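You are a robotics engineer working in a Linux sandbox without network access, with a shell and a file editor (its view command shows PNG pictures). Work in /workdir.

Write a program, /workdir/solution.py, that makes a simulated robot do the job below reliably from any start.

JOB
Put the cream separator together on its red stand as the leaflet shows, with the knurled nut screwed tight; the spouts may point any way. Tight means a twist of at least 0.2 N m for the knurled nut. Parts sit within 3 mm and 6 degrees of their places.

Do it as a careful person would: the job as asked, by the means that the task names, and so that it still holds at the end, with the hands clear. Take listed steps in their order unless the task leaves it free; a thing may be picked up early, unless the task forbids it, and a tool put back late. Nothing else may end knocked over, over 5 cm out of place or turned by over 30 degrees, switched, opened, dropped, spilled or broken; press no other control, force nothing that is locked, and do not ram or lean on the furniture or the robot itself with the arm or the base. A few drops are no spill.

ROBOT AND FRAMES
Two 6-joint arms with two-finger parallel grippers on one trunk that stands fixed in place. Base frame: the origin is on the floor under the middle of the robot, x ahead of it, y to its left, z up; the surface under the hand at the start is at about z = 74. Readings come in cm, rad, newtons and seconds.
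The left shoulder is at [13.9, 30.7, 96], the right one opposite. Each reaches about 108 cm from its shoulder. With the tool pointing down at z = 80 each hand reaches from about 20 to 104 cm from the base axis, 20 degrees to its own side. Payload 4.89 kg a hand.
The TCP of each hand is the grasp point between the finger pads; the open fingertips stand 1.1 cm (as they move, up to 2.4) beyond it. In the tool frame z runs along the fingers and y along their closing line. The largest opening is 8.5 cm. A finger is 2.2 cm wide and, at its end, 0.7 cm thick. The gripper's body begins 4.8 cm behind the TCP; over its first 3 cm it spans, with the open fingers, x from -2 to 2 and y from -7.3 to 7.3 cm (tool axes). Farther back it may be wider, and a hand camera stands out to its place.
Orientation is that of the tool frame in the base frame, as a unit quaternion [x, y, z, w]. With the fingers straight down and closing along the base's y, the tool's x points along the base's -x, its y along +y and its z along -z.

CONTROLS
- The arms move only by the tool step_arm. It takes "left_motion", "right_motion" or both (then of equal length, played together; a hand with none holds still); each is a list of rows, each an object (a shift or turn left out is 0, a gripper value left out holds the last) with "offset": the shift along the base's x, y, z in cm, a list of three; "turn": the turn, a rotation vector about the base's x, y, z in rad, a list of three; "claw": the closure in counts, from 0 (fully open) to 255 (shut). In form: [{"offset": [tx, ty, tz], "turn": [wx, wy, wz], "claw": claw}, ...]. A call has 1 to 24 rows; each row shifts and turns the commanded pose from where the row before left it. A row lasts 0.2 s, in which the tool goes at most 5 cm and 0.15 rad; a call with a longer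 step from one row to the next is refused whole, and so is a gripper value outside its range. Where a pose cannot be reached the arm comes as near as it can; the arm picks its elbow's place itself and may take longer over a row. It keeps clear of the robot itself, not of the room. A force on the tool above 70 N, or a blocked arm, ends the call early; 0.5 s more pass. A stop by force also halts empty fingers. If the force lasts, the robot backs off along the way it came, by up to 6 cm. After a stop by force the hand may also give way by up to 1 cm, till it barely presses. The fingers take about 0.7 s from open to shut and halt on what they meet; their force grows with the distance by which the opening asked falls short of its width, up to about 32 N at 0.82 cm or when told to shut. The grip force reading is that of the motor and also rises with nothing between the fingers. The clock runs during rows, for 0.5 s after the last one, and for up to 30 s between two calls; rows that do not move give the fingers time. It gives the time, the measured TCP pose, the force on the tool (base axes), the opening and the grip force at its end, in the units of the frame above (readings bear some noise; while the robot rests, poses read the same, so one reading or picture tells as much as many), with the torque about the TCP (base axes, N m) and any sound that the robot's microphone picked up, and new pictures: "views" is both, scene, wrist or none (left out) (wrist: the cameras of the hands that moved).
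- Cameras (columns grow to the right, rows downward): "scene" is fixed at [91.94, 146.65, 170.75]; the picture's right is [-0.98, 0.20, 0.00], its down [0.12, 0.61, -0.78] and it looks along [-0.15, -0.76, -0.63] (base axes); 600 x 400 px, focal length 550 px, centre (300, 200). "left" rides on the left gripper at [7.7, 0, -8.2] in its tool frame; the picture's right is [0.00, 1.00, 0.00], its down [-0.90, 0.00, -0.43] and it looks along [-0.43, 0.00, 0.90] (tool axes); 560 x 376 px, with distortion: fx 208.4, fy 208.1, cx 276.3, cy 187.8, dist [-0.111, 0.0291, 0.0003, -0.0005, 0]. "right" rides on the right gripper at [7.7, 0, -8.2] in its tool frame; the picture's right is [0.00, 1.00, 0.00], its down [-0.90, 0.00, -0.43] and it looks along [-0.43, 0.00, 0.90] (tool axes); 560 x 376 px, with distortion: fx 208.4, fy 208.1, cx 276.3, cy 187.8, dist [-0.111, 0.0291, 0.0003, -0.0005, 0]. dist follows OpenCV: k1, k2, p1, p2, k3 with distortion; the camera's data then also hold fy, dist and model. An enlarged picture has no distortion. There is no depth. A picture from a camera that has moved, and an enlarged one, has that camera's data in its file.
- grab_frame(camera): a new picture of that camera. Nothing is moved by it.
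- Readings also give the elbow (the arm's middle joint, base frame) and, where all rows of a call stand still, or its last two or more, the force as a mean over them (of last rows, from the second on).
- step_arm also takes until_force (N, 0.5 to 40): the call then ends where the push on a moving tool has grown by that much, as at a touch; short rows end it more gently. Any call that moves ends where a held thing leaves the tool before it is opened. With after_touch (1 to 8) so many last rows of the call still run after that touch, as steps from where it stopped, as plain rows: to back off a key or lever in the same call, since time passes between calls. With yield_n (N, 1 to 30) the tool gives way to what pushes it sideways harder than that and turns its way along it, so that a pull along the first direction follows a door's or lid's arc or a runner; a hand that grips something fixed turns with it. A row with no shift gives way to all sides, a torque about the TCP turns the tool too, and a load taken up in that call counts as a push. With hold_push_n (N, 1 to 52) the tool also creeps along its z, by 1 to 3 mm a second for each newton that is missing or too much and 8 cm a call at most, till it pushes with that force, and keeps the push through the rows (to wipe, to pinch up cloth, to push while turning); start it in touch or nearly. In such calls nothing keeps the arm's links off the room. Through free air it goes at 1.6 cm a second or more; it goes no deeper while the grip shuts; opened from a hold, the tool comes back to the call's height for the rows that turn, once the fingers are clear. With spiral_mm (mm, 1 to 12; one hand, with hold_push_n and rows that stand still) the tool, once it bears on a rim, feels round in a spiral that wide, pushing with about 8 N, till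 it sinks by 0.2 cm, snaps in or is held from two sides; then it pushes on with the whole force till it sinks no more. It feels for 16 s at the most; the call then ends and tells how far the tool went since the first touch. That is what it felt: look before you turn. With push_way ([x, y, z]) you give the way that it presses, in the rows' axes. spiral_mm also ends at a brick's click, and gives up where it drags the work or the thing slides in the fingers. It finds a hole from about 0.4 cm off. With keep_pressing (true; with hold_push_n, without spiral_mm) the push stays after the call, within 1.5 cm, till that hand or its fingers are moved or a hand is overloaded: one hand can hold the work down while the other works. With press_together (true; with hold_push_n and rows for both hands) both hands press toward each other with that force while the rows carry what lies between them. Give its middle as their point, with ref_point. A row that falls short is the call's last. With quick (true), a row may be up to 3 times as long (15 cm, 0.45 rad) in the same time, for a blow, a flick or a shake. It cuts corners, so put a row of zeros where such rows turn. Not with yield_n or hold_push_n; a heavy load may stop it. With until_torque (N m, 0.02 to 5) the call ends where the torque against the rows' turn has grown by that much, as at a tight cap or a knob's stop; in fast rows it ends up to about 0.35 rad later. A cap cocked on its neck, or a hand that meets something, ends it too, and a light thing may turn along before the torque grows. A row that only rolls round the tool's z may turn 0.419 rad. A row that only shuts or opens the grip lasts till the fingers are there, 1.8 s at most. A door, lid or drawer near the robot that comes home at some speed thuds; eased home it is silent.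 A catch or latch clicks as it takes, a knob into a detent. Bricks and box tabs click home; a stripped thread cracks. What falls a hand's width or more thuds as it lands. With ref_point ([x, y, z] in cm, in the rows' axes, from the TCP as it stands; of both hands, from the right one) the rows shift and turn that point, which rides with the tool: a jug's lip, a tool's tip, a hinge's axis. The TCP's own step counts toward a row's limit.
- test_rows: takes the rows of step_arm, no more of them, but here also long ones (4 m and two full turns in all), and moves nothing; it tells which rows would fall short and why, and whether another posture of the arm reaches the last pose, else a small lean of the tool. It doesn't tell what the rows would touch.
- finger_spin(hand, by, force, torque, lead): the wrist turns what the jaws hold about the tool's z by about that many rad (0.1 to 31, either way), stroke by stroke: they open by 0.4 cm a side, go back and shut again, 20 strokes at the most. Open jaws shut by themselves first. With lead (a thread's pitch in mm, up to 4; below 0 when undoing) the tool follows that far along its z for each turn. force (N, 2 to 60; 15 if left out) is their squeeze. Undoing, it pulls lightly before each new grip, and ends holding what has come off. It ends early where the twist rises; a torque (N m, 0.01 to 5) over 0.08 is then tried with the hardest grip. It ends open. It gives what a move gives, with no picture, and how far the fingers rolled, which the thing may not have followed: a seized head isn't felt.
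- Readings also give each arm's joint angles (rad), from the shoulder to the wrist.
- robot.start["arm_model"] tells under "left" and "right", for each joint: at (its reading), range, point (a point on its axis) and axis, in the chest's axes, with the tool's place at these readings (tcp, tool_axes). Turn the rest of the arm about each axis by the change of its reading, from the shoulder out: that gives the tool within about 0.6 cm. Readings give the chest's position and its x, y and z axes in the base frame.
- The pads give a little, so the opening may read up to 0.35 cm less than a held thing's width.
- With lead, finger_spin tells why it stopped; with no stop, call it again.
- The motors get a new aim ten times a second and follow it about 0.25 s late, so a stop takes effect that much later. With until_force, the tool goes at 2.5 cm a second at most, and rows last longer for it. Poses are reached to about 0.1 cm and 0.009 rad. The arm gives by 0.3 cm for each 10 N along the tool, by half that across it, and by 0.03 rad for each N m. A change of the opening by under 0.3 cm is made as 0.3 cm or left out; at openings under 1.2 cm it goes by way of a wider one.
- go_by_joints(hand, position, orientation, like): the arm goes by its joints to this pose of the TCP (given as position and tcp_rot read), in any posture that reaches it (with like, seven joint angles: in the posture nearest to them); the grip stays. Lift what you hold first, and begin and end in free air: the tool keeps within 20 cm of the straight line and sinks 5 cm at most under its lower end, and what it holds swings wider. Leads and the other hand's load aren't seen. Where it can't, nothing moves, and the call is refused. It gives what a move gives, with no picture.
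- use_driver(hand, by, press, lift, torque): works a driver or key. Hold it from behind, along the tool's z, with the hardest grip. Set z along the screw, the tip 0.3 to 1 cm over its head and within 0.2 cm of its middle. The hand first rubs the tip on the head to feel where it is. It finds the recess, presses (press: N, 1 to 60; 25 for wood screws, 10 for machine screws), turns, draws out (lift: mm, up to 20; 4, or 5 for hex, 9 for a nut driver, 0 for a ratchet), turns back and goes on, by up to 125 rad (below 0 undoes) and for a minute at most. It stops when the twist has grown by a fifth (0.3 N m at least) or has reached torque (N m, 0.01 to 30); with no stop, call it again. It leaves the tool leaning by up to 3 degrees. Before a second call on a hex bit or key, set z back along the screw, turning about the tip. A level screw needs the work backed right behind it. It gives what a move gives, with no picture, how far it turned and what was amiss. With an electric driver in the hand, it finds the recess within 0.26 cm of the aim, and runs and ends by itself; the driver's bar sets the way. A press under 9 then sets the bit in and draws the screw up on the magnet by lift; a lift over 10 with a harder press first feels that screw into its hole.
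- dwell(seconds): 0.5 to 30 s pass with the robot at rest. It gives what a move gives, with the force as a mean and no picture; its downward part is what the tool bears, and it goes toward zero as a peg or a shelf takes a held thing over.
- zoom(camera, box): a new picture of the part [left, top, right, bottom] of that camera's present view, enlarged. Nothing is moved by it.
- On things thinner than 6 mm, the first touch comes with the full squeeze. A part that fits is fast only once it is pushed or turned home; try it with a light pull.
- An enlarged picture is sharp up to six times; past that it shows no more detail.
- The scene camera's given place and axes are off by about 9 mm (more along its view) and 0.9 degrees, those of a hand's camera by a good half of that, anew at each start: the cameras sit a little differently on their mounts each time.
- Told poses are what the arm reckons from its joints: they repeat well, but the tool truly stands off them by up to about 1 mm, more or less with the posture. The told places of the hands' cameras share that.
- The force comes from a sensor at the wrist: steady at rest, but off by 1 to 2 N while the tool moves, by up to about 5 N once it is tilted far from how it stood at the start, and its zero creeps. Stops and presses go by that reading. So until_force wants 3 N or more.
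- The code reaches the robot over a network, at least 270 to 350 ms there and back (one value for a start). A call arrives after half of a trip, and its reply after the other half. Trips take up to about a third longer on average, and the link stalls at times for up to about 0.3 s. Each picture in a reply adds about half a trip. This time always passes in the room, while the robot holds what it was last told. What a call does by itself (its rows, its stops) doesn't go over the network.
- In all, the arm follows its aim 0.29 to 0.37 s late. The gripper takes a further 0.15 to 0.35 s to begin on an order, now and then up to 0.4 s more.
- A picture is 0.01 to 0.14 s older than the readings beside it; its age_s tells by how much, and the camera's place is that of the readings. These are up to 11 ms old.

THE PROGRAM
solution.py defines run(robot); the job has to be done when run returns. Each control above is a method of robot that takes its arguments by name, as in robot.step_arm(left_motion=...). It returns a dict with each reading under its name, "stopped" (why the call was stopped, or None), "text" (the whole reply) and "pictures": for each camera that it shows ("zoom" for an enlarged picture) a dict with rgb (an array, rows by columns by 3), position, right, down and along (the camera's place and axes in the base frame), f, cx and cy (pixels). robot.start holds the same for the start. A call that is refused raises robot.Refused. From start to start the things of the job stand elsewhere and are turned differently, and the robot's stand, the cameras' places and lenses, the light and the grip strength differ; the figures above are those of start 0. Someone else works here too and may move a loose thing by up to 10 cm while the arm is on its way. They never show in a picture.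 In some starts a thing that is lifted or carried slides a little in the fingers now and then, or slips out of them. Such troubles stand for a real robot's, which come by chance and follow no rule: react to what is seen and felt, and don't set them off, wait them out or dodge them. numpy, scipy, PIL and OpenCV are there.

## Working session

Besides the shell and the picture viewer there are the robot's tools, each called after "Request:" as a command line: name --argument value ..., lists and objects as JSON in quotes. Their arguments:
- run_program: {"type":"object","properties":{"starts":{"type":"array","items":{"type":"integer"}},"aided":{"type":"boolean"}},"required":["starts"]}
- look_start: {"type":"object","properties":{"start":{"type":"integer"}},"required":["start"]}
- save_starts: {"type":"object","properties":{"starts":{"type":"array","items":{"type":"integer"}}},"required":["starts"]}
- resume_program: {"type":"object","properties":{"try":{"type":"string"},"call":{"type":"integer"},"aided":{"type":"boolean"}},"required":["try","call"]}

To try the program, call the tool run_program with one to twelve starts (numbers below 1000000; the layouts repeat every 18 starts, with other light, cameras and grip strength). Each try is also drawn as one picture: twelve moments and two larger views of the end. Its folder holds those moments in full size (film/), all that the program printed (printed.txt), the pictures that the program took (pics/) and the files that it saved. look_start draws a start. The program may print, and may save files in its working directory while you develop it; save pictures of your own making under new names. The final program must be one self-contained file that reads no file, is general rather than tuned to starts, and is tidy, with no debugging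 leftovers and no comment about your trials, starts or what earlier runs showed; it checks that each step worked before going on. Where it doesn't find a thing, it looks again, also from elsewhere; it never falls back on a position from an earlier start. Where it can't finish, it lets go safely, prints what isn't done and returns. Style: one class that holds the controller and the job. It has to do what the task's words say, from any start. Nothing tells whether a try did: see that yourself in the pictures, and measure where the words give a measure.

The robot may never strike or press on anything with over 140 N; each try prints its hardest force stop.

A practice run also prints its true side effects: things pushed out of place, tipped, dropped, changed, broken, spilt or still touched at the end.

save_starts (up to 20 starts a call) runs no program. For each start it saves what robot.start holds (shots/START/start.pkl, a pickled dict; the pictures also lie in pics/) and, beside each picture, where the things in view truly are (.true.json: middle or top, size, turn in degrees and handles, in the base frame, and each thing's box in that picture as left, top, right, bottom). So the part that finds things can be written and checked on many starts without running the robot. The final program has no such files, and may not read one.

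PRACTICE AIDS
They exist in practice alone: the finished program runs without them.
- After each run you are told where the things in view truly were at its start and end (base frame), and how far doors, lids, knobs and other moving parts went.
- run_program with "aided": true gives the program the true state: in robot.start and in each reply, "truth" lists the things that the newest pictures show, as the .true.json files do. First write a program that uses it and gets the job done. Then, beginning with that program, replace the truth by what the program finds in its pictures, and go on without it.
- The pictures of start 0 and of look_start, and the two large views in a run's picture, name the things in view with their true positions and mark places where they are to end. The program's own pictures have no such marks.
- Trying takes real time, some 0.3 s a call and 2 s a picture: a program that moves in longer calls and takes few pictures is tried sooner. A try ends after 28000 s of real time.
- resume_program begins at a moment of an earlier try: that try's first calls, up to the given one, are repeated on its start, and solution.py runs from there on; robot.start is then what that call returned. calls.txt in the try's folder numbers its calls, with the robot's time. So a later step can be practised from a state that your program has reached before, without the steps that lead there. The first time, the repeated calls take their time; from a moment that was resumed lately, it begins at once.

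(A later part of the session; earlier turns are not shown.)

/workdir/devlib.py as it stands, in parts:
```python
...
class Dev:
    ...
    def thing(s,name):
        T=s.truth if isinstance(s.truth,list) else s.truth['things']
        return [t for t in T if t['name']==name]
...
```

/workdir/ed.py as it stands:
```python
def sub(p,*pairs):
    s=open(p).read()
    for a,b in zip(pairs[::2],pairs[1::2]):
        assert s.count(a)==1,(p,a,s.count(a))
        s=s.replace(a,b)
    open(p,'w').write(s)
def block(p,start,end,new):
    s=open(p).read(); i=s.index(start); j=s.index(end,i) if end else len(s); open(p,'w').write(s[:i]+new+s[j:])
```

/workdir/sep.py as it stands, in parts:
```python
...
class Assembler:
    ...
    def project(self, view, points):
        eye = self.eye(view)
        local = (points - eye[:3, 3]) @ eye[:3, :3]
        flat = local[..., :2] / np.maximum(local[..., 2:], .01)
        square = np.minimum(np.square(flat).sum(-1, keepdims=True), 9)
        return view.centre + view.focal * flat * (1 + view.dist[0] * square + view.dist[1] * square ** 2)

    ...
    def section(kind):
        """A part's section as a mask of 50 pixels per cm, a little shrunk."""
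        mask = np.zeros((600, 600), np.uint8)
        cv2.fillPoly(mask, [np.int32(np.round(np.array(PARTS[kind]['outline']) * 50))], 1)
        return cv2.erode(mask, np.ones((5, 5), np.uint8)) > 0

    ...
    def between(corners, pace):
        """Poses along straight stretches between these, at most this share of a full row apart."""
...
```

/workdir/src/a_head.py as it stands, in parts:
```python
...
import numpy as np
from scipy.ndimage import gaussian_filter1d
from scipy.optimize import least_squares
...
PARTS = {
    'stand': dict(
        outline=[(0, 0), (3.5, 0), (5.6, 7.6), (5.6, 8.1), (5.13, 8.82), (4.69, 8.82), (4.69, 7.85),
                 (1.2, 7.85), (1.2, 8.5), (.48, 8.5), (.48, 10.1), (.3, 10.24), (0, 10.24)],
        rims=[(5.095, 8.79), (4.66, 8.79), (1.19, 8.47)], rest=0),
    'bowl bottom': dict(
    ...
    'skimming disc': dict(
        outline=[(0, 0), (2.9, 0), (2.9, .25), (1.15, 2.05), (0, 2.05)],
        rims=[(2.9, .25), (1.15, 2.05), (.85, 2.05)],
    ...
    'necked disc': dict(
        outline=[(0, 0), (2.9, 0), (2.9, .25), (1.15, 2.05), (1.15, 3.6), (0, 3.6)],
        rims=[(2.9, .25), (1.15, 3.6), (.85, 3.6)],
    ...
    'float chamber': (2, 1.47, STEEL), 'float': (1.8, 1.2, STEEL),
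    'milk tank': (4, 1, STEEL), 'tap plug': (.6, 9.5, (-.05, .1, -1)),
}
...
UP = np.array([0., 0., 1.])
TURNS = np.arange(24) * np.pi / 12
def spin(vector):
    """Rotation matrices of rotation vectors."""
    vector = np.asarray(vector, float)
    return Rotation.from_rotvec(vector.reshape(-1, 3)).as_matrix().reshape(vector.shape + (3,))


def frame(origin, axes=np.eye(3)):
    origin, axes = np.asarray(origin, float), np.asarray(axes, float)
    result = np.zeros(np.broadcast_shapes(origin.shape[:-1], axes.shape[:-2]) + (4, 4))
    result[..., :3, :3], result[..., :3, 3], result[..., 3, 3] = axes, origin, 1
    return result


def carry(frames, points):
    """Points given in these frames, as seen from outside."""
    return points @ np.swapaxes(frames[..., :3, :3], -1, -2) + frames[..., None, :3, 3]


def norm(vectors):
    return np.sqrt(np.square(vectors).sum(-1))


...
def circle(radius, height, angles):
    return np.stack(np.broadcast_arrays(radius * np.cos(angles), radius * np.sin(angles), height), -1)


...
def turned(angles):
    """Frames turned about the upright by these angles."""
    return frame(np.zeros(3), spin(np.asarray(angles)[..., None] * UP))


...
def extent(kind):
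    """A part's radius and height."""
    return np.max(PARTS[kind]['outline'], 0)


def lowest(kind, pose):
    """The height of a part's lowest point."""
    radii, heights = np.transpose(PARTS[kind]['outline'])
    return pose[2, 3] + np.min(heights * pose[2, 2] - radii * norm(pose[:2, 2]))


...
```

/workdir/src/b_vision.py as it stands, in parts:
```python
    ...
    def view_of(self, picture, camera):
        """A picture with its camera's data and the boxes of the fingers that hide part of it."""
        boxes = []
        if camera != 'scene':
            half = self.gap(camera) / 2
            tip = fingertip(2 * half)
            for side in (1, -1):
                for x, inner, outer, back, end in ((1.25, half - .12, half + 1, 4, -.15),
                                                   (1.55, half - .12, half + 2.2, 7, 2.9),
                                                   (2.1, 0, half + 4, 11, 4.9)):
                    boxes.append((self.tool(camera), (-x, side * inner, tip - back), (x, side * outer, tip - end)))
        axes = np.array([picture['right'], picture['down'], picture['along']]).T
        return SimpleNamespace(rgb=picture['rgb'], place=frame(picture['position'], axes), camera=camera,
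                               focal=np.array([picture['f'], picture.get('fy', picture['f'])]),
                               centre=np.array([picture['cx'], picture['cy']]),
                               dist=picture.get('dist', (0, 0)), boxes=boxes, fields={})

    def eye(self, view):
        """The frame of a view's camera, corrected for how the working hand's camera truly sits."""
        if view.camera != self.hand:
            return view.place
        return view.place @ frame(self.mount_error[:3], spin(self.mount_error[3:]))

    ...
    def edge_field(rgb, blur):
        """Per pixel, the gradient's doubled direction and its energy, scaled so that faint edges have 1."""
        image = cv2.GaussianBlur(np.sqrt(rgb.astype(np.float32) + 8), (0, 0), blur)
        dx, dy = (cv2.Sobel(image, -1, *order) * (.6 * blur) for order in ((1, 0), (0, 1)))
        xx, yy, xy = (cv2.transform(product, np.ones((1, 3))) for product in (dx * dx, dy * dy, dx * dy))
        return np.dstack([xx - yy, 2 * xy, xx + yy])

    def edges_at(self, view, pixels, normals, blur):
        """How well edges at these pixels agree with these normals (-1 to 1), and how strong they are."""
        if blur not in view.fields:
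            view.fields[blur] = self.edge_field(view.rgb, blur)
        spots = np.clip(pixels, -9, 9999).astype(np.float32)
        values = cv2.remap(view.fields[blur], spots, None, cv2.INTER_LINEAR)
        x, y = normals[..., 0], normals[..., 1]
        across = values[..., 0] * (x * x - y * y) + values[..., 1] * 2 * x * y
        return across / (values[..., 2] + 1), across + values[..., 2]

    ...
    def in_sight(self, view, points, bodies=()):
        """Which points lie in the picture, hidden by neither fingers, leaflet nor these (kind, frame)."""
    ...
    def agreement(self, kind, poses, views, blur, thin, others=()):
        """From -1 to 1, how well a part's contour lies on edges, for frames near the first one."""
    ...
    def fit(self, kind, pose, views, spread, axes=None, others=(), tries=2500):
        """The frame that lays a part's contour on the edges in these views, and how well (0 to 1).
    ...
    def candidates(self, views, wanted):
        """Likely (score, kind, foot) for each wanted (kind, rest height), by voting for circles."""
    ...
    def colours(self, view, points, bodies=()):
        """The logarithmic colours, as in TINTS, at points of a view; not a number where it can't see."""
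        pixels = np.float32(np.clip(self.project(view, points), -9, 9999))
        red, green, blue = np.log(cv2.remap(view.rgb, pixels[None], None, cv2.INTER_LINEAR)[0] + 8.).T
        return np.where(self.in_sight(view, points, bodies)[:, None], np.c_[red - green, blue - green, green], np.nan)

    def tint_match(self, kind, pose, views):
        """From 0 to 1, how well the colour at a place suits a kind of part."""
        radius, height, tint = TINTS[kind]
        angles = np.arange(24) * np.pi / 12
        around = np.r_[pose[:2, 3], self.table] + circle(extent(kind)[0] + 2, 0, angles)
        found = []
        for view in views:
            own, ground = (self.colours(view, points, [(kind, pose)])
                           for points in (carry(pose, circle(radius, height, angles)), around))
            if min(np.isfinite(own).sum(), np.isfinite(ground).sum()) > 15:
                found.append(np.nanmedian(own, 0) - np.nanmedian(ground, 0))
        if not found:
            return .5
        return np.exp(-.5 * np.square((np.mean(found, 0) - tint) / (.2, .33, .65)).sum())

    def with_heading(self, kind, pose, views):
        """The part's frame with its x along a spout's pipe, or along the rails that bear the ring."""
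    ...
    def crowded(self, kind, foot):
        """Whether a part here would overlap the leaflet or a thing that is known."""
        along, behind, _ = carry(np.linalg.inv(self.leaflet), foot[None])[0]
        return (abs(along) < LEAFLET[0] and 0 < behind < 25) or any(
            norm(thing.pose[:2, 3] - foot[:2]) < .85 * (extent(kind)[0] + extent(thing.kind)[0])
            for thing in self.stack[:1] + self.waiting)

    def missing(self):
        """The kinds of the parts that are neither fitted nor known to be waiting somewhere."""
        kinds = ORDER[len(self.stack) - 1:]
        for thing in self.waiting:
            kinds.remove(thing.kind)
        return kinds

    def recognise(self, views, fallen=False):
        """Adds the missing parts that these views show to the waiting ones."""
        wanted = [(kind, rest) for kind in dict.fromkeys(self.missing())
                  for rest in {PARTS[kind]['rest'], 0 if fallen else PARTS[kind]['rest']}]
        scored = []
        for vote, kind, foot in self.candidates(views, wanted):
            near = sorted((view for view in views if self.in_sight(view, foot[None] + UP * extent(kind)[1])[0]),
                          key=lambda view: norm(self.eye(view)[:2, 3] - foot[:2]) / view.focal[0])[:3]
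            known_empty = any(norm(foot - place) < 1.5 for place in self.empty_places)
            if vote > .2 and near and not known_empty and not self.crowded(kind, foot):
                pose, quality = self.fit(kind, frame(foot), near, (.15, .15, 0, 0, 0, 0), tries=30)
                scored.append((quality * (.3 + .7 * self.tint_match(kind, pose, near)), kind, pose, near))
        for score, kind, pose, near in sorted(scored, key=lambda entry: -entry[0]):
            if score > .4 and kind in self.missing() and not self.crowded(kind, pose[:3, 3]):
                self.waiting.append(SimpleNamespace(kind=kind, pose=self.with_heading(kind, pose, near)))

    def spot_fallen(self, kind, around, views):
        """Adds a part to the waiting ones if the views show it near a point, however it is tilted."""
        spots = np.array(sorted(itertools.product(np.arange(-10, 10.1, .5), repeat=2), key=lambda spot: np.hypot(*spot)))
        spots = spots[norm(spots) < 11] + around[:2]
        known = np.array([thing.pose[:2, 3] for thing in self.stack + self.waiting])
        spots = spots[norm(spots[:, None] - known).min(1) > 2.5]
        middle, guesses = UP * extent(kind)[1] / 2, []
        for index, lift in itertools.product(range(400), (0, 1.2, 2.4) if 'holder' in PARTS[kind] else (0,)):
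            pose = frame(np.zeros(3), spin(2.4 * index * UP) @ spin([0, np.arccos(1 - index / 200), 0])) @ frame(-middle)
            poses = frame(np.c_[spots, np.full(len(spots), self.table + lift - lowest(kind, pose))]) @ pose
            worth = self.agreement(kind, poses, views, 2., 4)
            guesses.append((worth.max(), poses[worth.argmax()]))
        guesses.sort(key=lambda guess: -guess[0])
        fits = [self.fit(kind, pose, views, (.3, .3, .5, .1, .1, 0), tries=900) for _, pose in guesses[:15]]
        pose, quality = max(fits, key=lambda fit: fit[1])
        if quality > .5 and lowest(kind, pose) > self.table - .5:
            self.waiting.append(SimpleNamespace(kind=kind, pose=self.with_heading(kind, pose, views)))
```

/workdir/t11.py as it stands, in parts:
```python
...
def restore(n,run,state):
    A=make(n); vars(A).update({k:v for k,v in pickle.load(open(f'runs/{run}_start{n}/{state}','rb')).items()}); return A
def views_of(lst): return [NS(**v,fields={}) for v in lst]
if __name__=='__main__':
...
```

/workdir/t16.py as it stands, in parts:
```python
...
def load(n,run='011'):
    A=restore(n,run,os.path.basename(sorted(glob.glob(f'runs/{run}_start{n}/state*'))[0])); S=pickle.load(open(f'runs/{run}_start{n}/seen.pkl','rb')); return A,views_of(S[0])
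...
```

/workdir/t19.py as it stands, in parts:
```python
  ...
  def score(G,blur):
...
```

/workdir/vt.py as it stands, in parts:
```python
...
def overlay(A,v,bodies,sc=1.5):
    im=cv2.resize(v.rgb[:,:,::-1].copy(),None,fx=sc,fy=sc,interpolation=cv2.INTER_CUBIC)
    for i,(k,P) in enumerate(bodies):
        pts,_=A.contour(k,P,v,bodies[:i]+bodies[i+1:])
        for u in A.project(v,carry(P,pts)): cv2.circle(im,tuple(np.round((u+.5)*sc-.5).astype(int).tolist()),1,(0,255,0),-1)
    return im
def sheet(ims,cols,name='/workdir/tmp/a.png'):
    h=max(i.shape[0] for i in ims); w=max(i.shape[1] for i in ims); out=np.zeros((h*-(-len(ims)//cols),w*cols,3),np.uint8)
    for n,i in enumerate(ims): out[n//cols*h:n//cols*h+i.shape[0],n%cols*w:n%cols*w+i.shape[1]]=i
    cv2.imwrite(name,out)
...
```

View /workdir/tmp/a.png

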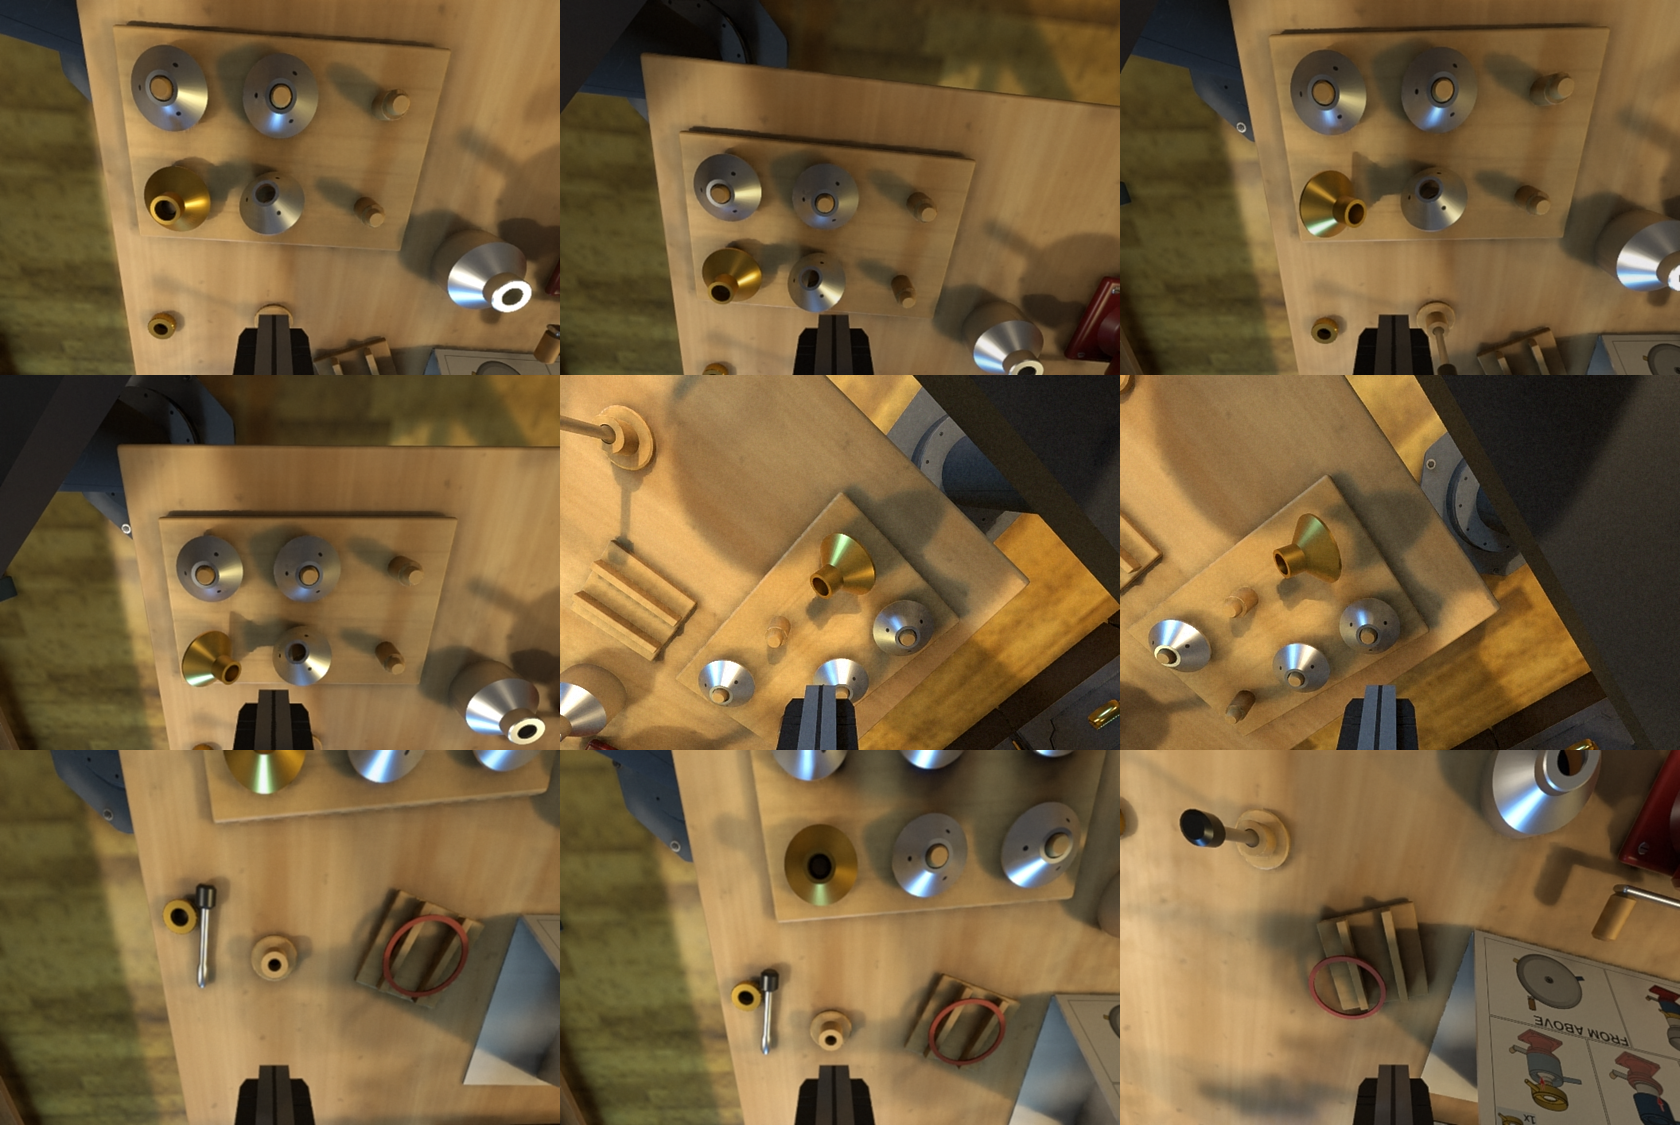

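```bash
cd /workdir; python3 - <<'E'
from ed import *
sub('src/a_head.py',
"outline=[(0, 0), (2.9, 0), (2.9, .25), (1.15, 2.05), (0, 2.05)],",
"outline=[(2.55, 0), (2.9, 0), (2.9, .25), (1.15, 2.05), (.85, 2.05), (.85, 1.75)],",
"outline=[(0, 0), (2.9, 0), (2.9, .25), (1.15, 2.05), (1.15, 3.6), (0, 3.6)],",
"outline=[(2.55, 0), (2.9, 0), (2.9, .25), (1.15, 2.05), (1.15, 3.6), (.85, 3.6), (.85, 1.75)],")
block('src/b_vision.py','    def spot_fallen(',None,'''    def fit_fallen(self, kind, around, reach, views):
        """The best frame for a part within reach of a point, however it is tilted, and how well it fits."""
        steps = np.arange(-reach, reach + .1, .4)
        spots = np.array(sorted(itertools.product(steps, steps), key=lambda spot: np.hypot(*spot)))
        spots = spots[norm(spots) < reach + .1] + around[:2]
        known = np.array([thing.pose[:2, 3] for thing in self.stack + self.waiting])
        spots = spots[norm(spots[:, None] - known).min(1) > 2.5]
        if len(spots) == 0:
            return frame(around), 0
        radius, height = extent(kind)
        tilts = np.r_[0, np.arange(10, 181, 10), np.degrees(np.arctan2(7.25, .35))] if 0 else np.arange(0, 181, 10)
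        guesses = []
        for tilt in np.radians(tilts):
            count = 1 + int(np.sin(tilt) * max(28, 7 * height))
            for heading, lift in itertools.product(np.arange(count) * 2 * np.pi / count,
                                                   (0, 1) if 'holder' in PARTS[kind] else (0,)):
                pose = turned(heading) @ frame(np.zeros(3), spin([0, tilt, 0])) @ frame(-UP * height / 2)
                poses = frame(np.c_[spots, np.full(len(spots), self.table + lift - lowest(kind, pose))]) @ pose
                worth = self.agreement(kind, poses, views, 2., 4)
                guesses.append((worth.max(), poses[worth.argmax()]))
        guesses.sort(key=lambda guess: -guess[0])
        fits = [self.fit(kind, pose, views, (.3, .3, .5, .1, .1, 0), tries=900) for _, pose in guesses[:15]]
        self.dbg = guesses, fits
        return max(fits, key=lambda fit: fit[1] * (lowest(kind, fit[0]) > self.table - .5))
''')
E
cat > t27.py <<'E'
from t11 import *
import glob
def st(n,call,run='014'):
    f=[x for x in sorted(glob.glob(f'runs/{run}_start{n}/state*')) if int(os.path.basename(x)[5:8])<=call][-1]
    return restore(n,run,os.path.basename(f))
def tilt(P): return np.degrees(np.arccos(P[2,2]))
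def mid(k,P): return carry(P,UP[None]*extent(k)[1]/2)[0]
cases=[]
for n,i in ((6,0),(6,1),(3,2),(11,1),(1,1),(9,0),(10,0),(11,0)):
    c,kind,around,views,T=pickle.load(open(f'runs/014_start{n}/fallen.pkl','rb'))[i]
    cases.append((n,c,kind,around,views))
if __name__=='__main__':
  ims=[]
  for n,c,kind,around,views in cases[int(sys.argv[1]):int(sys.argv[2])]:
    A=st(n,c); t=time.time(); V_=views_of(views)
    P,q=A.fit_fallen(kind,around,11,V_)
    print(n,c,kind,mid(kind,P),'tilt %.0f low %.2f q %.2f tint %.2f  %.0fs'%(tilt(P),lowest(kind,P),q,A.tint_match(kind,P,V_),time.time()-t))
    print('    ',' '.join('%.2f/%.0f>%.2f/%.0f'%(g[0],tilt(g[1]),f[1],tilt(f[0])) for g,f in list(zip(*A.dbg))[:10]))
    ims.append(overlay(A,V_[0],[(kind,P)],1))
  sheet(ims,2,'tmp/a%s.png'%sys.argv[1])
E
python3 t27.py 0 4 > tmp/o1 2>&1 & sleep 3; python3 t27.py 4 8 > tmp/o2 2>&1; wait; cat tmp/o1 tmp/o2
```

```text
6 117 skimming disc [41.4   9.93 77.79] tilt 41 low 75.10 q 0.76 tint 0.58  16s
     0.68/50>0.76/41 0.66/40>0.76/41 0.65/120>0.55/119 0.65/50>0.76/41 0.64/50>0.76/41 0.64/50>0.61/49 0.64/60>0.76/41 0.64/50>0.66/49 0.64/120>0.56/118 0.63/100>0.57/114
6 135 necked disc [36.77  3.91 78.41] tilt 48 low 75.05 q 0.83 tint 0.89  14s
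     0.66/50>0.83/48 0.60/170>0.38/166 0.59/170>0.39/168 0.58/40>0.58/34 0.58/130>0.49/132 0.58/60>0.83/49 0.56/130>0.63/132 0.56/150>0.55/151 0.56/160>0.60/154 0.56/160>0.30/159
3 313 necked disc [ 31.38 -21.62  78.3 ] tilt 48 low 74.93 q 0.81 tint 0.73  15s
     0.69/50>0.81/49 0.59/40>0.81/48 0.50/90>0.51/90 0.49/160>0.37/154 0.49/90>0.51/92 0.49/130>0.34/131 0.48/180>0.39/179 0.48/100>0.44/97 0.48/80>0.41/81 0.48/40>0.81/48
11 188 tap plug [46.18 -9.54 77.27] tilt 131 low 73.70 q 0.55 tint 0.50  42s
     0.68/150>0.37/153 0.64/130>0.51/131 0.62/150>0.36/151 0.61/140>0.53/142 0.61/150>0.38/149 0.60/130>0.42/133 0.60/140>0.43/144 0.59/150>0.47/150 0.59/160>0.46/161 0.58/150>0.41/151
1 202 bowl hood [66.12 33.17 77.31] tilt 94 low 73.71 q 0.39 tint 0.00  27s
     0.34/90>0.21/95 0.33/90>0.39/94 0.33/160>0.27/154 0.32/130>0.34/131 0.32/180>0.29/174 0.31/70>0.20/67 0.31/90>0.23/94 0.31/60>0.18/59 0.31/140>0.27/132 0.30/150>0.31/147
9 107 float chamber [78.8  62.81 79.49] tilt 109 low 73.65 q 0.47 tint 0.50  15s
     0.35/100>0.48/99 0.33/120>0.38/114 0.32/170>0.29/169 0.32/130>0.42/119 0.32/90>0.39/91 0.31/110>0.47/109 0.31/90>0.28/93 0.31/110>0.41/112 0.30/120>0.42/112 0.30/160>0.31/149
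10 153 float [60.81 54.49 76.34] tilt 99 low 73.62 q 0.40 tint 0.36  10s
     0.41/100>0.40/99 0.40/110>0.39/109 0.40/100>0.35/105 0.37/80>0.36/80 0.36/100>0.26/105 0.36/140>0.29/135 0.36/120>0.29/120 0.36/80>0.39/79 0.35/170>0.27/167 0.35/110>0.27/106
11 130 float [65.63 39.15 76.15] tilt 114 low 73.71 q 0.38 tint 0.33  11s
     0.37/80>0.38/65 0.37/140>0.24/132 0.37/110>0.31/116 0.37/150>0.31/150 0.37/140>0.28/133 0.36/110>0.36/116 0.36/150>0.29/153 0.36/110>0.30/113 0.35/130>0.31/131 0.35/160>0.29/160
```

```bash
cd /workdir; cat > t28.py <<'E'
from t27 import *
n,c,kind,around,views=cases[3]; A=st(n,c); V_=views_of(views)
print([(t.kind,t.pose[:2,3]) for t in A.waiting if norm(t.pose[:2,3]-(45,-9))<9])
res=[]
for h in np.arange(0,360,4):
    pose=turned(np.radians(h))@frame(np.zeros(3),spin([0,np.radians(87),0]))@frame(-UP*4.75)
    sp=np.array(list(itertools.product(np.arange(43,48,.2),np.arange(-12,-6,.2))))
    poses=frame(np.c_[sp,np.full(len(sp),A.table-lowest(kind,pose))])@pose
    w=A.agreement(kind,poses,V_,2.,4); res.append((w.max(),h,poses[w.argmax()]))
res.sort(key=lambda r:-r[0])
for w,h,P in res[:6]:
    Q,q=A.fit(kind,P,V_,(.3,.3,.5,.1,.1,0),tries=900); Q2,q2=A.fit(kind,P,V_,(.2,.2,.1,.03,.03,.05),tries=900); print(round(w,2),h,mid(kind,P),'->',mid(kind,Q),round(q,2),round(tilt(Q)),round(q2,2))
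P=A.fit(kind,res[0][2],V_,(.2,.2,.1,.03,.03,.05),tries=900)[0]
ims=[]
for v in V_:
    u=A.project(v,mid(kind,P))*4; im=overlay(A,v,[(kind,P)],4); x,y=u.astype(int); ims.append(im[max(y-260,0):y+260,max(x-200,0):x+200])
sheet(ims,3)
E
python3 t28.py
```

```text
[('knurled nut', array([42.47, -8.97]))]
0.5 120 [45.2  -9.2  74.78] -> [45.24 -8.9  75.05] 0.39 84 0.43
0.48 124 [45.2  -9.2  74.78] -> [45.2  -9.2  74.82] 0.4 89 0.43
0.46 128 [45.8  -8.8  74.78] -> [45.83 -8.75 74.79] 0.36 90 0.36
0.46 136 [44.2  -9.2  74.78] -> [44.09 -9.24 74.42] 0.37 90 0.34
0.45 116 [45.   -9.2  74.78] -> [45.18 -9.3  74.95] 0.32 89 0.35
0.44 156 [44.6  -8.   74.78] -> [44.73 -8.1  74.03] 0.31 89 0.29
```

View /workdir/tmp/a.png

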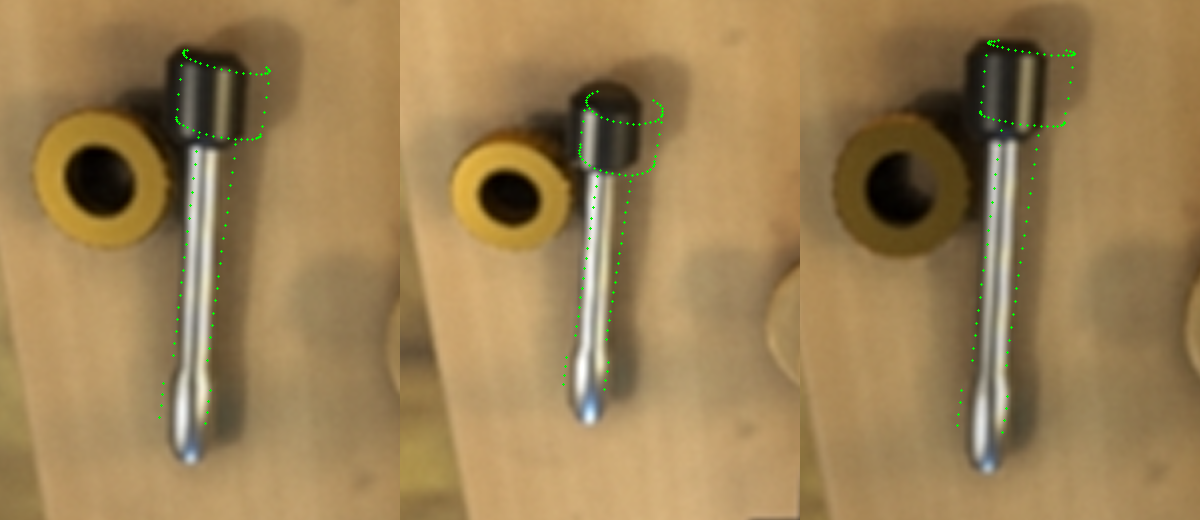

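```bash
cd /workdir; python3 - <<'E'
from ed import *
sub('src/a_head.py',"'tap plug': (.6, 9.5, (-.05, .1, -1))","'tap plug': (.5, 8.7, (-.05, .1, -1))")
sub('src/b_vision.py',
"dist=picture.get('dist', (0, 0)), boxes=boxes, fields={})","dist=picture.get('dist', (0, 0)), boxes=boxes, mask=1, fields={})",
"            view.fields[blur] = self.edge_field(view.rgb, blur)\n","            view.fields[blur] = self.edge_field(view.rgb, blur) * view.mask\n",
"""            own, ground = (self.colours(view, points, [(kind, pose)])
                           for points in (carry(pose, circle(radius, height, angles)), around))
""","""            own = self.colours(view, carry(pose, circle(radius, height, angles)), [(kind, pose)] * (radius > 1))
            ground = self.colours(view, around, [(kind, pose)])
""")
block('src/b_vision.py','    def fit_fallen(',None,'''    def without_known(self, view, things):
        """A view in which the edges of these things don't count."""
        mask = np.ones(view.rgb.shape[:2] + (1,), np.float32)
        for thing in things:
            points = carry(thing.pose, np.vstack([circle(r + .2, z, TURNS) for r, z in PARTS[thing.kind]['outline']]))
            if self.in_sight(view, points).any():
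                cv2.fillConvexPoly(mask, cv2.convexHull(np.int32(np.clip(self.project(view, points), -999, 999))), 0)
        return SimpleNamespace(**{**vars(view), 'mask': mask, 'fields': {}})

    def fit_fallen(self, kind, around, reach, views, known):
        """The best frame for a part within reach of a point, however it is tilted, and its score."""
        views = [self.without_known(view, known) for view in views]
        steps = np.arange(-reach, reach + .1, .4)
        spots = np.array(sorted(itertools.product(steps, steps), key=lambda spot: np.hypot(*spot)))
        spots = spots[norm(spots) < reach + .1] + around[:2]
        height = extent(kind)[1]
        tilted = frame(np.zeros(3), spin(np.outer(np.radians(np.arange(181)), (0, 1, 0)))) @ frame(-UP * height / 2)
        rises = np.array([-lowest(kind, pose) for pose in tilted])
        stable = rises == minimum_filter1d(rises, 9, mode='mirror')
        guesses = []
        for tilt in np.flatnonzero(stable | (np.arange(181) % 10 == 0)):
            count = 1 + int(np.sin(np.radians(tilt)) * max(28, 7 * height))
            for heading, lift in itertools.product(np.arange(count) * 2 * np.pi / count,
                                                   (0, 1) if 'disc' in kind else (0,)):
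                places = np.c_[spots, np.full(len(spots), self.table + lift + rises[tilt])]
                poses = frame(places) @ turned(heading) @ tilted[tilt]
                worth = self.agreement(kind, poses, views, 2., 4)
                guesses.append((worth.max() + .1 * stable[tilt], poses[worth.argmax()]))
        fits = []
        guesses.sort(key=lambda guess: -guess[0])
        for _, guess in guesses[:20]:
            pose, quality = self.fit(kind, guess, views, (.3, .3, .5, .1, .1, 0), tries=900)
            sunk = lowest(kind, pose) < self.table - .5
            fits.append((pose, 0 if sunk else quality * (.3 + .7 * self.tint_match(kind, pose, views))))
        self.dbg = guesses, fits
        return max(fits, key=lambda fit: fit[1])
''')
sub('src/a_head.py','import gaussian_filter1d','import gaussian_filter1d, minimum_filter1d')
sub('t11.py','NS(**v,fields={})',"NS(**{'mask':1,**v},fields={})")
sub('t27.py','A.fit_fallen(kind,around,11,V_)','A.fit_fallen(kind,around,11,V_,A.stack+A.waiting)')
E
python3 t27.py 0 4 > tmp/o1 2>&1 & sleep 3; python3 t27.py 4 8 > tmp/o2 2>&1; wait; cat tmp/o1 tmp/o2
```

```text
6 117 skimming disc [41.4   9.93 77.77] tilt 41 low 75.08 q 0.54 tint 0.58  19s
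     0.68/50>0.54/41 0.66/40>0.53/41 0.65/120>0.36/119 0.65/50>0.54/41 0.64/50>0.53/41 0.64/50>0.49/49 0.64/60>0.53/41 0.64/50>0.51/49 0.64/120>0.37/118 0.63/100>0.48/114
6 135 necked disc [36.77  3.9  78.42] tilt 49 low 75.05 q 0.78 tint 0.91  19s
     0.66/50>0.77/48 0.66/180>0.00/168 0.60/170>0.00/168 0.59/170>0.23/168 0.58/118>0.00/131 0.58/40>0.20/34 0.58/130>0.32/131 0.58/60>0.78/49 0.57/118>0.00/131 0.56/180>0.26/174
3 313 necked disc [ 31.38 -21.62  78.3 ] tilt 48 low 74.93 q 0.65 tint 0.73  19s
     0.69/50>0.64/49 0.59/40>0.65/48 0.58/180>0.00/175 0.56/180>0.25/179 0.52/118>0.13/117 0.51/118>0.13/122 0.50/90>0.25/89 0.49/160>0.16/156 0.49/90>0.24/92 0.48/80>0.15/80
11 188 tap plug [45.75 -9.09 76.95] tilt 122 low 73.88 q 0.36 tint 0.58  24s
     0.62/130>0.34/131 0.60/87>0.35/90 0.58/150>0.22/150 0.58/130>0.36/131 0.57/140>0.24/142 0.56/87>0.35/89 0.55/120>0.33/119 0.55/87>0.27/89 0.55/120>0.36/122 0.55/110>0.30/110
1 202 bowl hood [65.28 32.36 77.69] tilt 159 low 73.79 q 0.22 tint 0.50  32s
     0.42/180>0.00/174 0.37/120>0.20/117 0.35/120>0.09/120 0.35/120>0.12/123 0.35/120>0.15/117 0.35/120>0.19/114 0.34/120>0.12/122 0.34/90>0.00/96 0.33/90>0.06/96 0.33/90>0.00/96
9 107 float chamber [78.8  62.8  79.49] tilt 108 low 73.65 q 0.31 tint 0.50  18s
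     0.39/90>0.13/93 0.38/90>0.00/89 0.37/90>0.29/91 0.37/90>0.11/87 0.36/90>0.00/86 0.33/90>0.00/92 0.33/100>0.30/97 0.33/180>0.00/175 0.32/90>0.15/92 0.32/130>0.28/121
10 153 float [60.85 54.55 76.39] tilt 99 low 73.66 q 0.22 tint 0.37  12s
     0.44/143>0.00/151 0.44/180>0.18/173 0.43/143>0.19/135 0.43/143>0.19/153 0.42/143>0.00/148 0.42/143>0.00/154 0.41/100>0.22/99 0.41/143>0.00/144 0.40/143>0.00/149 0.40/110>0.20/109
11 130 float [64.53 39.09 76.24] tilt 116 low 73.85 q 0.20 tint 0.49  12s
     0.39/143>0.14/144 0.38/80>0.12/66 0.37/143>0.14/132 0.37/110>0.00/114 0.36/110>0.20/116 0.36/143>0.00/140 0.36/143>0.10/147 0.36/143>0.17/145 0.35/143>0.12/147 0.35/143>0.00/153
```

```bash
cd /workdir; python3 - <<'E'
from ed import *
block('src/b_vision.py','    def recognise(',None,'''    def without_known(self, view, apart_from=None):
        """A view in which the edges of the things that are known don't count."""
        mask = np.ones(view.rgb.shape[:2] + (1,), np.float32)
        for thing in self.stack + self.waiting:
            points = carry(thing.pose, np.vstack([circle(r, z, TURNS) for r, z in PARTS[thing.kind]['outline']]))
            if thing is not apart_from and self.in_sight(view, points).any():
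                corners = cv2.convexHull(np.int32(np.clip(self.project(view, points), -999, 999)))
                cv2.fillConvexPoly(mask, corners, 0)
                cv2.polylines(mask, [corners], True, 0, 5)
        return SimpleNamespace(**{**vars(view), 'mask': mask, 'fields': {}})

    def likeness(self, kind, pose, quality, views):
        """From 0 to 1, how well a fit's edges and colour together suit a kind of part."""
        return quality * (.3 + .7 * self.tint_match(kind, pose, views))

    def recognise(self, views, fallen=False):
        """Adds the missing parts that these views show upright to the waiting ones."""
        wanted = [(kind, rest) for kind in dict.fromkeys(self.missing())
                  for rest in {PARTS[kind]['rest'], 0 if fallen else PARTS[kind]['rest']}]
        views, scored = [self.without_known(view) for view in views], []
        for vote, kind, foot in self.candidates(views, wanted):
            near = sorted((view for view in views if self.in_sight(view, foot[None] + UP * extent(kind)[1])[0]),
                          key=lambda view: norm(self.eye(view)[:2, 3] - foot[:2]) / view.focal[0])[:3]
            known_empty = any(norm(foot[:2] - place[:2]) < 1.5 for place in self.empty_places)
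            if vote > .2 and near and not known_empty and not self.crowded(kind, foot):
                pose, quality = self.fit(kind, frame(foot), near, (.15, .15, 0, 0, 0, 0), tries=30)
                scored.append((self.likeness(kind, pose, quality, near), kind, pose, near))
        for score, kind, pose, near in sorted(scored, key=lambda entry: -entry[0]):
            if score > .4 and kind in self.missing() and not self.crowded(kind, pose[:3, 3]):
                self.waiting.append(SimpleNamespace(kind=kind, pose=self.with_heading(kind, pose, near)))

    def fit_fallen(self, kind, around, reach, views):
        """The best frame for a part within reach of a point, however it lies, and how well it fits.

        It is tried in each tilt that is stable on the table; discs and the ring, which may be caught
        on their holders, also in the tilts between.
        """
        steps = np.arange(-reach, reach + .1, .4)
        spots = np.array(sorted(itertools.product(steps, steps), key=lambda spot: np.hypot(*spot)))
        spots = spots[norm(spots) < reach + .1] + around[:2]
        height, caught = extent(kind)[1], PARTS[kind]['rest'] > 1
        tilted = frame(np.zeros(3), spin(np.outer(np.radians(np.arange(181)), (0, 1, 0)))) @ frame(-UP * height / 2)
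        rises = np.array([-lowest(kind, pose) for pose in tilted])
        stable = rises == minimum_filter1d(rises, 9, mode='mirror')
        guesses = []
        for tilt in np.flatnonzero(stable | (caught & (np.arange(181) % 10 == 0))):
            count = 1 + int(np.sin(np.radians(tilt)) * (28 if caught else 90))
            for heading, lift in itertools.product(np.arange(count) * 2 * np.pi / count, range(1 + caught)):
                places = np.c_[spots, np.full(len(spots), self.table + lift + rises[tilt])]
                poses = frame(places) @ turned(heading) @ tilted[tilt]
                worth = self.agreement(kind, poses, views, 2., 4)
                guesses.append((worth.max(), poses[worth.argmax()]))
        guesses.sort(key=lambda guess: -guess[0])
        fits = [self.fit(kind, pose, views, (.3, .3, .4, .08, .08, 0), tries=900) for _, pose in guesses[:15]]
        self.dbg = guesses, fits
        return max(fits, key=lambda fit: self.likeness(kind, *fit, views) * (lowest(kind, fit[0]) > self.table - .5))
''')
sub('t27.py','A.fit_fallen(kind,around,11,V_,A.stack+A.waiting)','A.fit_fallen(kind,around,11,[A.without_known(v) for v in V_])')
E
python3 t27.py 0 4 > tmp/o1 2>&1 & sleep 3; python3 t27.py 4 8 > tmp/o2 2>&1; wait; cat tmp/o1 tmp/o2;  sed -n '/DROP skimming disc 5/,/DROP skimming disc 7/p' runs/014_start3/log.txt | grep -E "fit|recog" | cut -c1-170 | head -8; sed -n '/DROP skimming disc 7/,/GIVEUP/p' runs/014_start3/log.txt | grep -E "fit|recog" | cut -c1-170 | head -8; sed -n '/DROP skimming disc 6/,/GIVEUP/p' runs/014_start5/log.txt | grep -E "fit|recog" | cut -c1-170 | head -8
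```

```text
6 117 skimming disc [41.4   9.93 77.76] tilt 41 low 75.08 q 0.76 tint 0.58  18s
     0.68/50>0.76/41 0.66/40>0.76/41 0.65/120>0.52/120 0.65/50>0.76/41 0.64/50>0.76/41 0.64/50>0.61/50 0.64/60>0.71/47 0.64/50>0.65/44 0.64/120>0.57/118 0.63/100>0.52/114
6 135 necked disc [36.77  3.91 78.42] tilt 49 low 75.05 q 0.83 tint 0.92  18s
     0.66/50>0.83/49 0.60/170>0.35/167 0.59/170>0.37/168 0.58/40>0.58/34 0.58/130>0.49/131 0.58/60>0.83/49 0.56/130>0.63/131 0.56/150>0.58/148 0.56/160>0.54/161 0.56/160>0.40/164
3 313 necked disc [ 31.39 -21.62  78.26] tilt 48 low 74.90 q 0.81 tint 0.74  18s
     0.69/50>0.81/49 0.59/40>0.81/48 0.50/90>0.52/90 0.49/160>0.38/156 0.49/90>0.51/92 0.48/180>0.40/176 0.48/80>0.41/81 0.48/40>0.81/48 0.48/90>0.37/92 0.47/70>0.31/64
11 188 tap plug [45.2  -9.2  74.78] tilt 90 low 73.91 q 0.36 tint 0.83  4s
     0.46/87>0.37/89 0.45/87>0.36/89 0.45/87>0.30/88 0.45/87>0.36/90 0.44/87>0.36/90 0.44/87>0.30/91 0.43/87>0.35/86 0.42/87>0.28/88 0.41/87>0.27/74 0.40/87>0.32/91
1 202 bowl hood [66.62 33.64 76.98] tilt 118 low 73.76 q 0.30 tint 0.50  5s
     0.31/180>0.29/173 0.27/120>0.19/121 0.26/120>0.30/118 0.25/120>0.18/121 0.25/120>0.25/117 0.25/120>0.29/117 0.25/120>0.26/116 0.25/120>0.27/113 0.24/120>0.28/118 0.24/120>0.29/117
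9 107 float chamber [78.37 62.23 79.28] tilt 92 low 73.64 q 0.44 tint 0.50  6s
     0.31/90>0.44/92 0.29/90>0.28/92 0.28/90>0.27/92 0.28/90>0.42/91 0.27/90>0.44/91 0.27/90>0.27/92 0.27/90>0.34/91 0.27/90>0.39/91 0.27/90>0.22/89 0.27/90>0.28/89
10 153 float [51.56 48.95 75.01] tilt 149 low 73.49 q 0.31 tint 0.50  3s
     0.37/143>0.31/149 0.36/143>0.27/145 0.35/143>0.30/135 0.35/143>0.29/146 0.34/143>0.29/138 0.34/143>0.30/146 0.34/180>0.25/176 0.34/143>0.28/140 0.33/143>0.29/142 0.32/143>0.31/147
11 130 float [69.16 38.11 75.56] tilt 150 low 74.04 q 0.27 tint 0.50  3s
     0.31/143>0.27/151 0.30/143>0.27/150 0.30/143>0.22/147 0.29/143>0.25/144 0.29/143>0.21/147 0.29/143>0.30/119 0.28/143>0.26/149 0.28/143>0.24/138 0.28/143>0.25/149 0.28/143>0.26/146
 99   190 recognise skimming 102.4,-33.3 MISSING []
101   196    fit skimming disc q-0.00 [102.57 -33.46  74.01] d [ 0.18 -0.13  0.  ] tilt [0. 0.] TRUE [ 72.5 -26.1] [83.9, 86.0] tilt 0 yaw -170.0
101   196    fit skimming disc q-0.00 [102.39 -33.34  74.01] d [-0.   -0.01  0.  ] tilt [0. 0.] TRUE [ 72.5 -26.1] [83.9, 86.0] tilt 0 yaw -170.0
104   198 recognise  MISSING ['skimming disc']
107   201 recognise  MISSING ['skimming disc']
110   205 recognise  MISSING ['skimming disc']
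113   228 recognise skimming 56.4,-19.4 MISSING []
115   233    fit skimming disc q0.22 [ 57.06 -18.62  74.  ] d [ 0.68  0.79 -0.01] tilt [-0.  0.] TRUE [ 55.  -19.4] [74.0, 76.0] tilt 180 yaw -3.0
255   460 recognise skimming 64.8,-11.4 MISSING []
257   464    fit skimming disc q0.78 [ 64.94 -11.2   73.96] d [ 0.11  0.2  -0.04] tilt [-0.  0.] TRUE [ 64.9 -11.1] [74.0, 76.0] tilt 0 yaw 140.0
257   464    fit skimming disc q0.79 [ 64.95 -11.19  73.91] d [ 0.13  0.21 -0.09] tilt [-0.1 -0.1] TRUE [ 64.9 -11.1] [74.0, 76.0] tilt 0 yaw 140.0
263   478    fit skimming disc q0.87 [ 72.59 -26.26  94.15] d [ 0.07  0.02 -0.12] tilt [ 0.  -0.4] TRUE [ 72.5 -26.1] [94.2, 96.3] tilt 0 yaw 155.0
268   489    fit skimming disc q0.82 [ 72.53 -26.21  84.38] d [ 0.01  0.02 -0.58] tilt [ 0.1 -0.3] TRUE [ 72.5 -26.1] [84.4, 86.5] tilt 0 yaw 156.0
270   492    fit skimming disc q0.75 [ 72.45 -26.19  84.66] d [-0.08  0.05 -0.29] tilt [0.7 0.6] TRUE [ 72.5 -26.1] [84.4, 86.5] tilt 0 yaw 156.0
272   495    fit skimming disc q0.58 [ 72.46 -26.25  84.65] d [ 0.01 -0.06 -0.01] tilt [0.7 0.6] TRUE [ 72.5 -26.1] [84.4, 86.5] tilt 0 yaw 156.0
272   495    fit skimming disc q0.66 [ 72.55 -26.18  84.32] d [ 0.11  0.01 -0.34] tilt [ 0.1 -0.3] TRUE [ 72.5 -26.1] [84.4, 86.5] tilt 0 yaw 156.0
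115   224 recognise skimming 49.3,28.1 MISSING []
117   227    fit skimming disc q0.30 [48.58 28.3  74.  ] d [-0.74  0.21  0.01] tilt [ 0. -0.] TRUE [49.1 28.1] [73.9, 76.4] tilt 177 yaw -148.0
117   227    fit skimming disc q0.69 [49.51 28.04 74.78] d [ 0.19 -0.05  0.79] tilt [-12.  -35.9] TRUE [49.1 28.1] [73.9, 76.4] tilt 177 yaw -148.0
119   230    fit skimming disc q0.43 [49.43 28.02 74.77] d [-0.08 -0.02 -0.01] tilt [-12.  -35.9] TRUE [49.1 28.1] [73.9, 76.4] tilt 177 yaw -148.0
119   230    fit skimming disc q0.66 [49.78 27.9  74.62] d [ 0.28 -0.14 -0.16] tilt [-19.7 -54.6] TRUE [49.1 28.1] [73.9, 76.4] tilt 177 yaw -148.0
121   233    fit skimming disc q0.43 [49.64 27.92 74.63] d [-0.14  0.02  0.01] tilt [-19.7 -54.6] TRUE [49.1 28.1] [73.9, 76.4] tilt 177 yaw -148.0
121   233    fit skimming disc q0.54 [49.95 27.8  74.56] d [ 0.17 -0.1  -0.06] tilt [-24.  -62.8] TRUE [49.1 28.1] [73.9, 76.4] tilt 177 yaw -148.0
127   248    fit skimming disc q0.38 [70.   32.43 94.36] d [ 0.25 -0.35  0.07] tilt [4.8 7.1] TRUE [69.6 33. ] [90.8, 98.7] tilt 122 yaw -149.0
```

```bash
cd /workdir; grep -h "fit tap plug" runs/021_start*/log.txt | awk '{print $6}' | tr '\n' ' '; cat > t29.py <<'E'
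from t27 import *
n,c,kind,around,views=cases[3]; A=st(n,c); V_=[A.without_known(v) for v in views_of(views)]
pose=frame([45.3,-9.2,0])@turned(np.radians(125))@frame(np.zeros(3),spin([0,np.radians(87),0]))@frame(-UP*4.75); pose[2,3]+=A.table-lowest(kind,pose)
ims=[]
for name,ol,rims in (('old',PARTS[kind]['outline'],PARTS[kind]['rims']),
   ('new',[(0,0),(.3,0),(.5,.6),(.5,1.8),(.35,2.2),(.35,7.6),(.6,7.6),(.87,7.9),(.87,9.2),(.57,9.5),(0,9.5)],[(.87,9.2),(.87,7.9)]),
   ('new2',[(0,0),(.3,0),(.5,.6),(.5,1.8),(.35,2.2),(.35,7.6),(.6,7.6),(.87,7.9),(.87,9.2),(.57,9.5),(0,9.5)],[(.57,9.5),(.6,7.6)]),
   ('new3',[(0,0),(.3,0),(.55,.55),(.55,2),(.4,2.2),(.4,7.8),(.9,7.8),(.9,9.15),(.57,9.5),(0,9.5)],[(.57,9.5)])):
    PARTS[kind]['outline'],PARTS[kind]['rims']=ol,rims; A.sections[kind]=A.section(kind)
    P,q=A.fit(kind,pose,V_,(.15,.15,.05,.02,.02,.04),tries=3000); print(name,round(q,2),mid(kind,P),tilt(P),np.degrees(np.arctan2(P[1,2],P[0,2])))
    v=V_[0]; u=A.project(v,mid(kind,P))*5; im=overlay(A,v,[(kind,P)],5); x,y=u.astype(int); ims.append(im[max(y-300,0):y+300,max(x-130,0):x+130])
sheet(ims,4)
E
python3 t29.py
```

```text
q0.77 q0.74 q0.63 q0.71 q0.75 q0.62 q0.68 q0.75 q0.81 q0.72 q0.66 q0.70 q0.82 q0.75 q0.67 q0.72 q0.89 q0.78 q0.73 q0.77 q0.82 q0.71 q0.75 q0.76 q0.80 q0.62 q0.69 q0.75 q0.78 q0.69 q0.64 q0.73 q0.84 q0.74 q0.70 q0.74 q0.85 q0.77 q0.70 q0.74 q0.82 q0.78 q0.71 q0.81 old 0.4 [45.31 -9.12 74.74] 87.54777944472764 126.3641606818587
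new 0.45 [45.27 -9.15 74.79] 86.93372538402737 124.99484291719881
new2 0.7 [45.3  -9.2  74.68] 88.17277084237877 124.97284258621175
new3 0.71 [45.23 -9.24 74.68] 88.2070896481879 124.22603186911388
```

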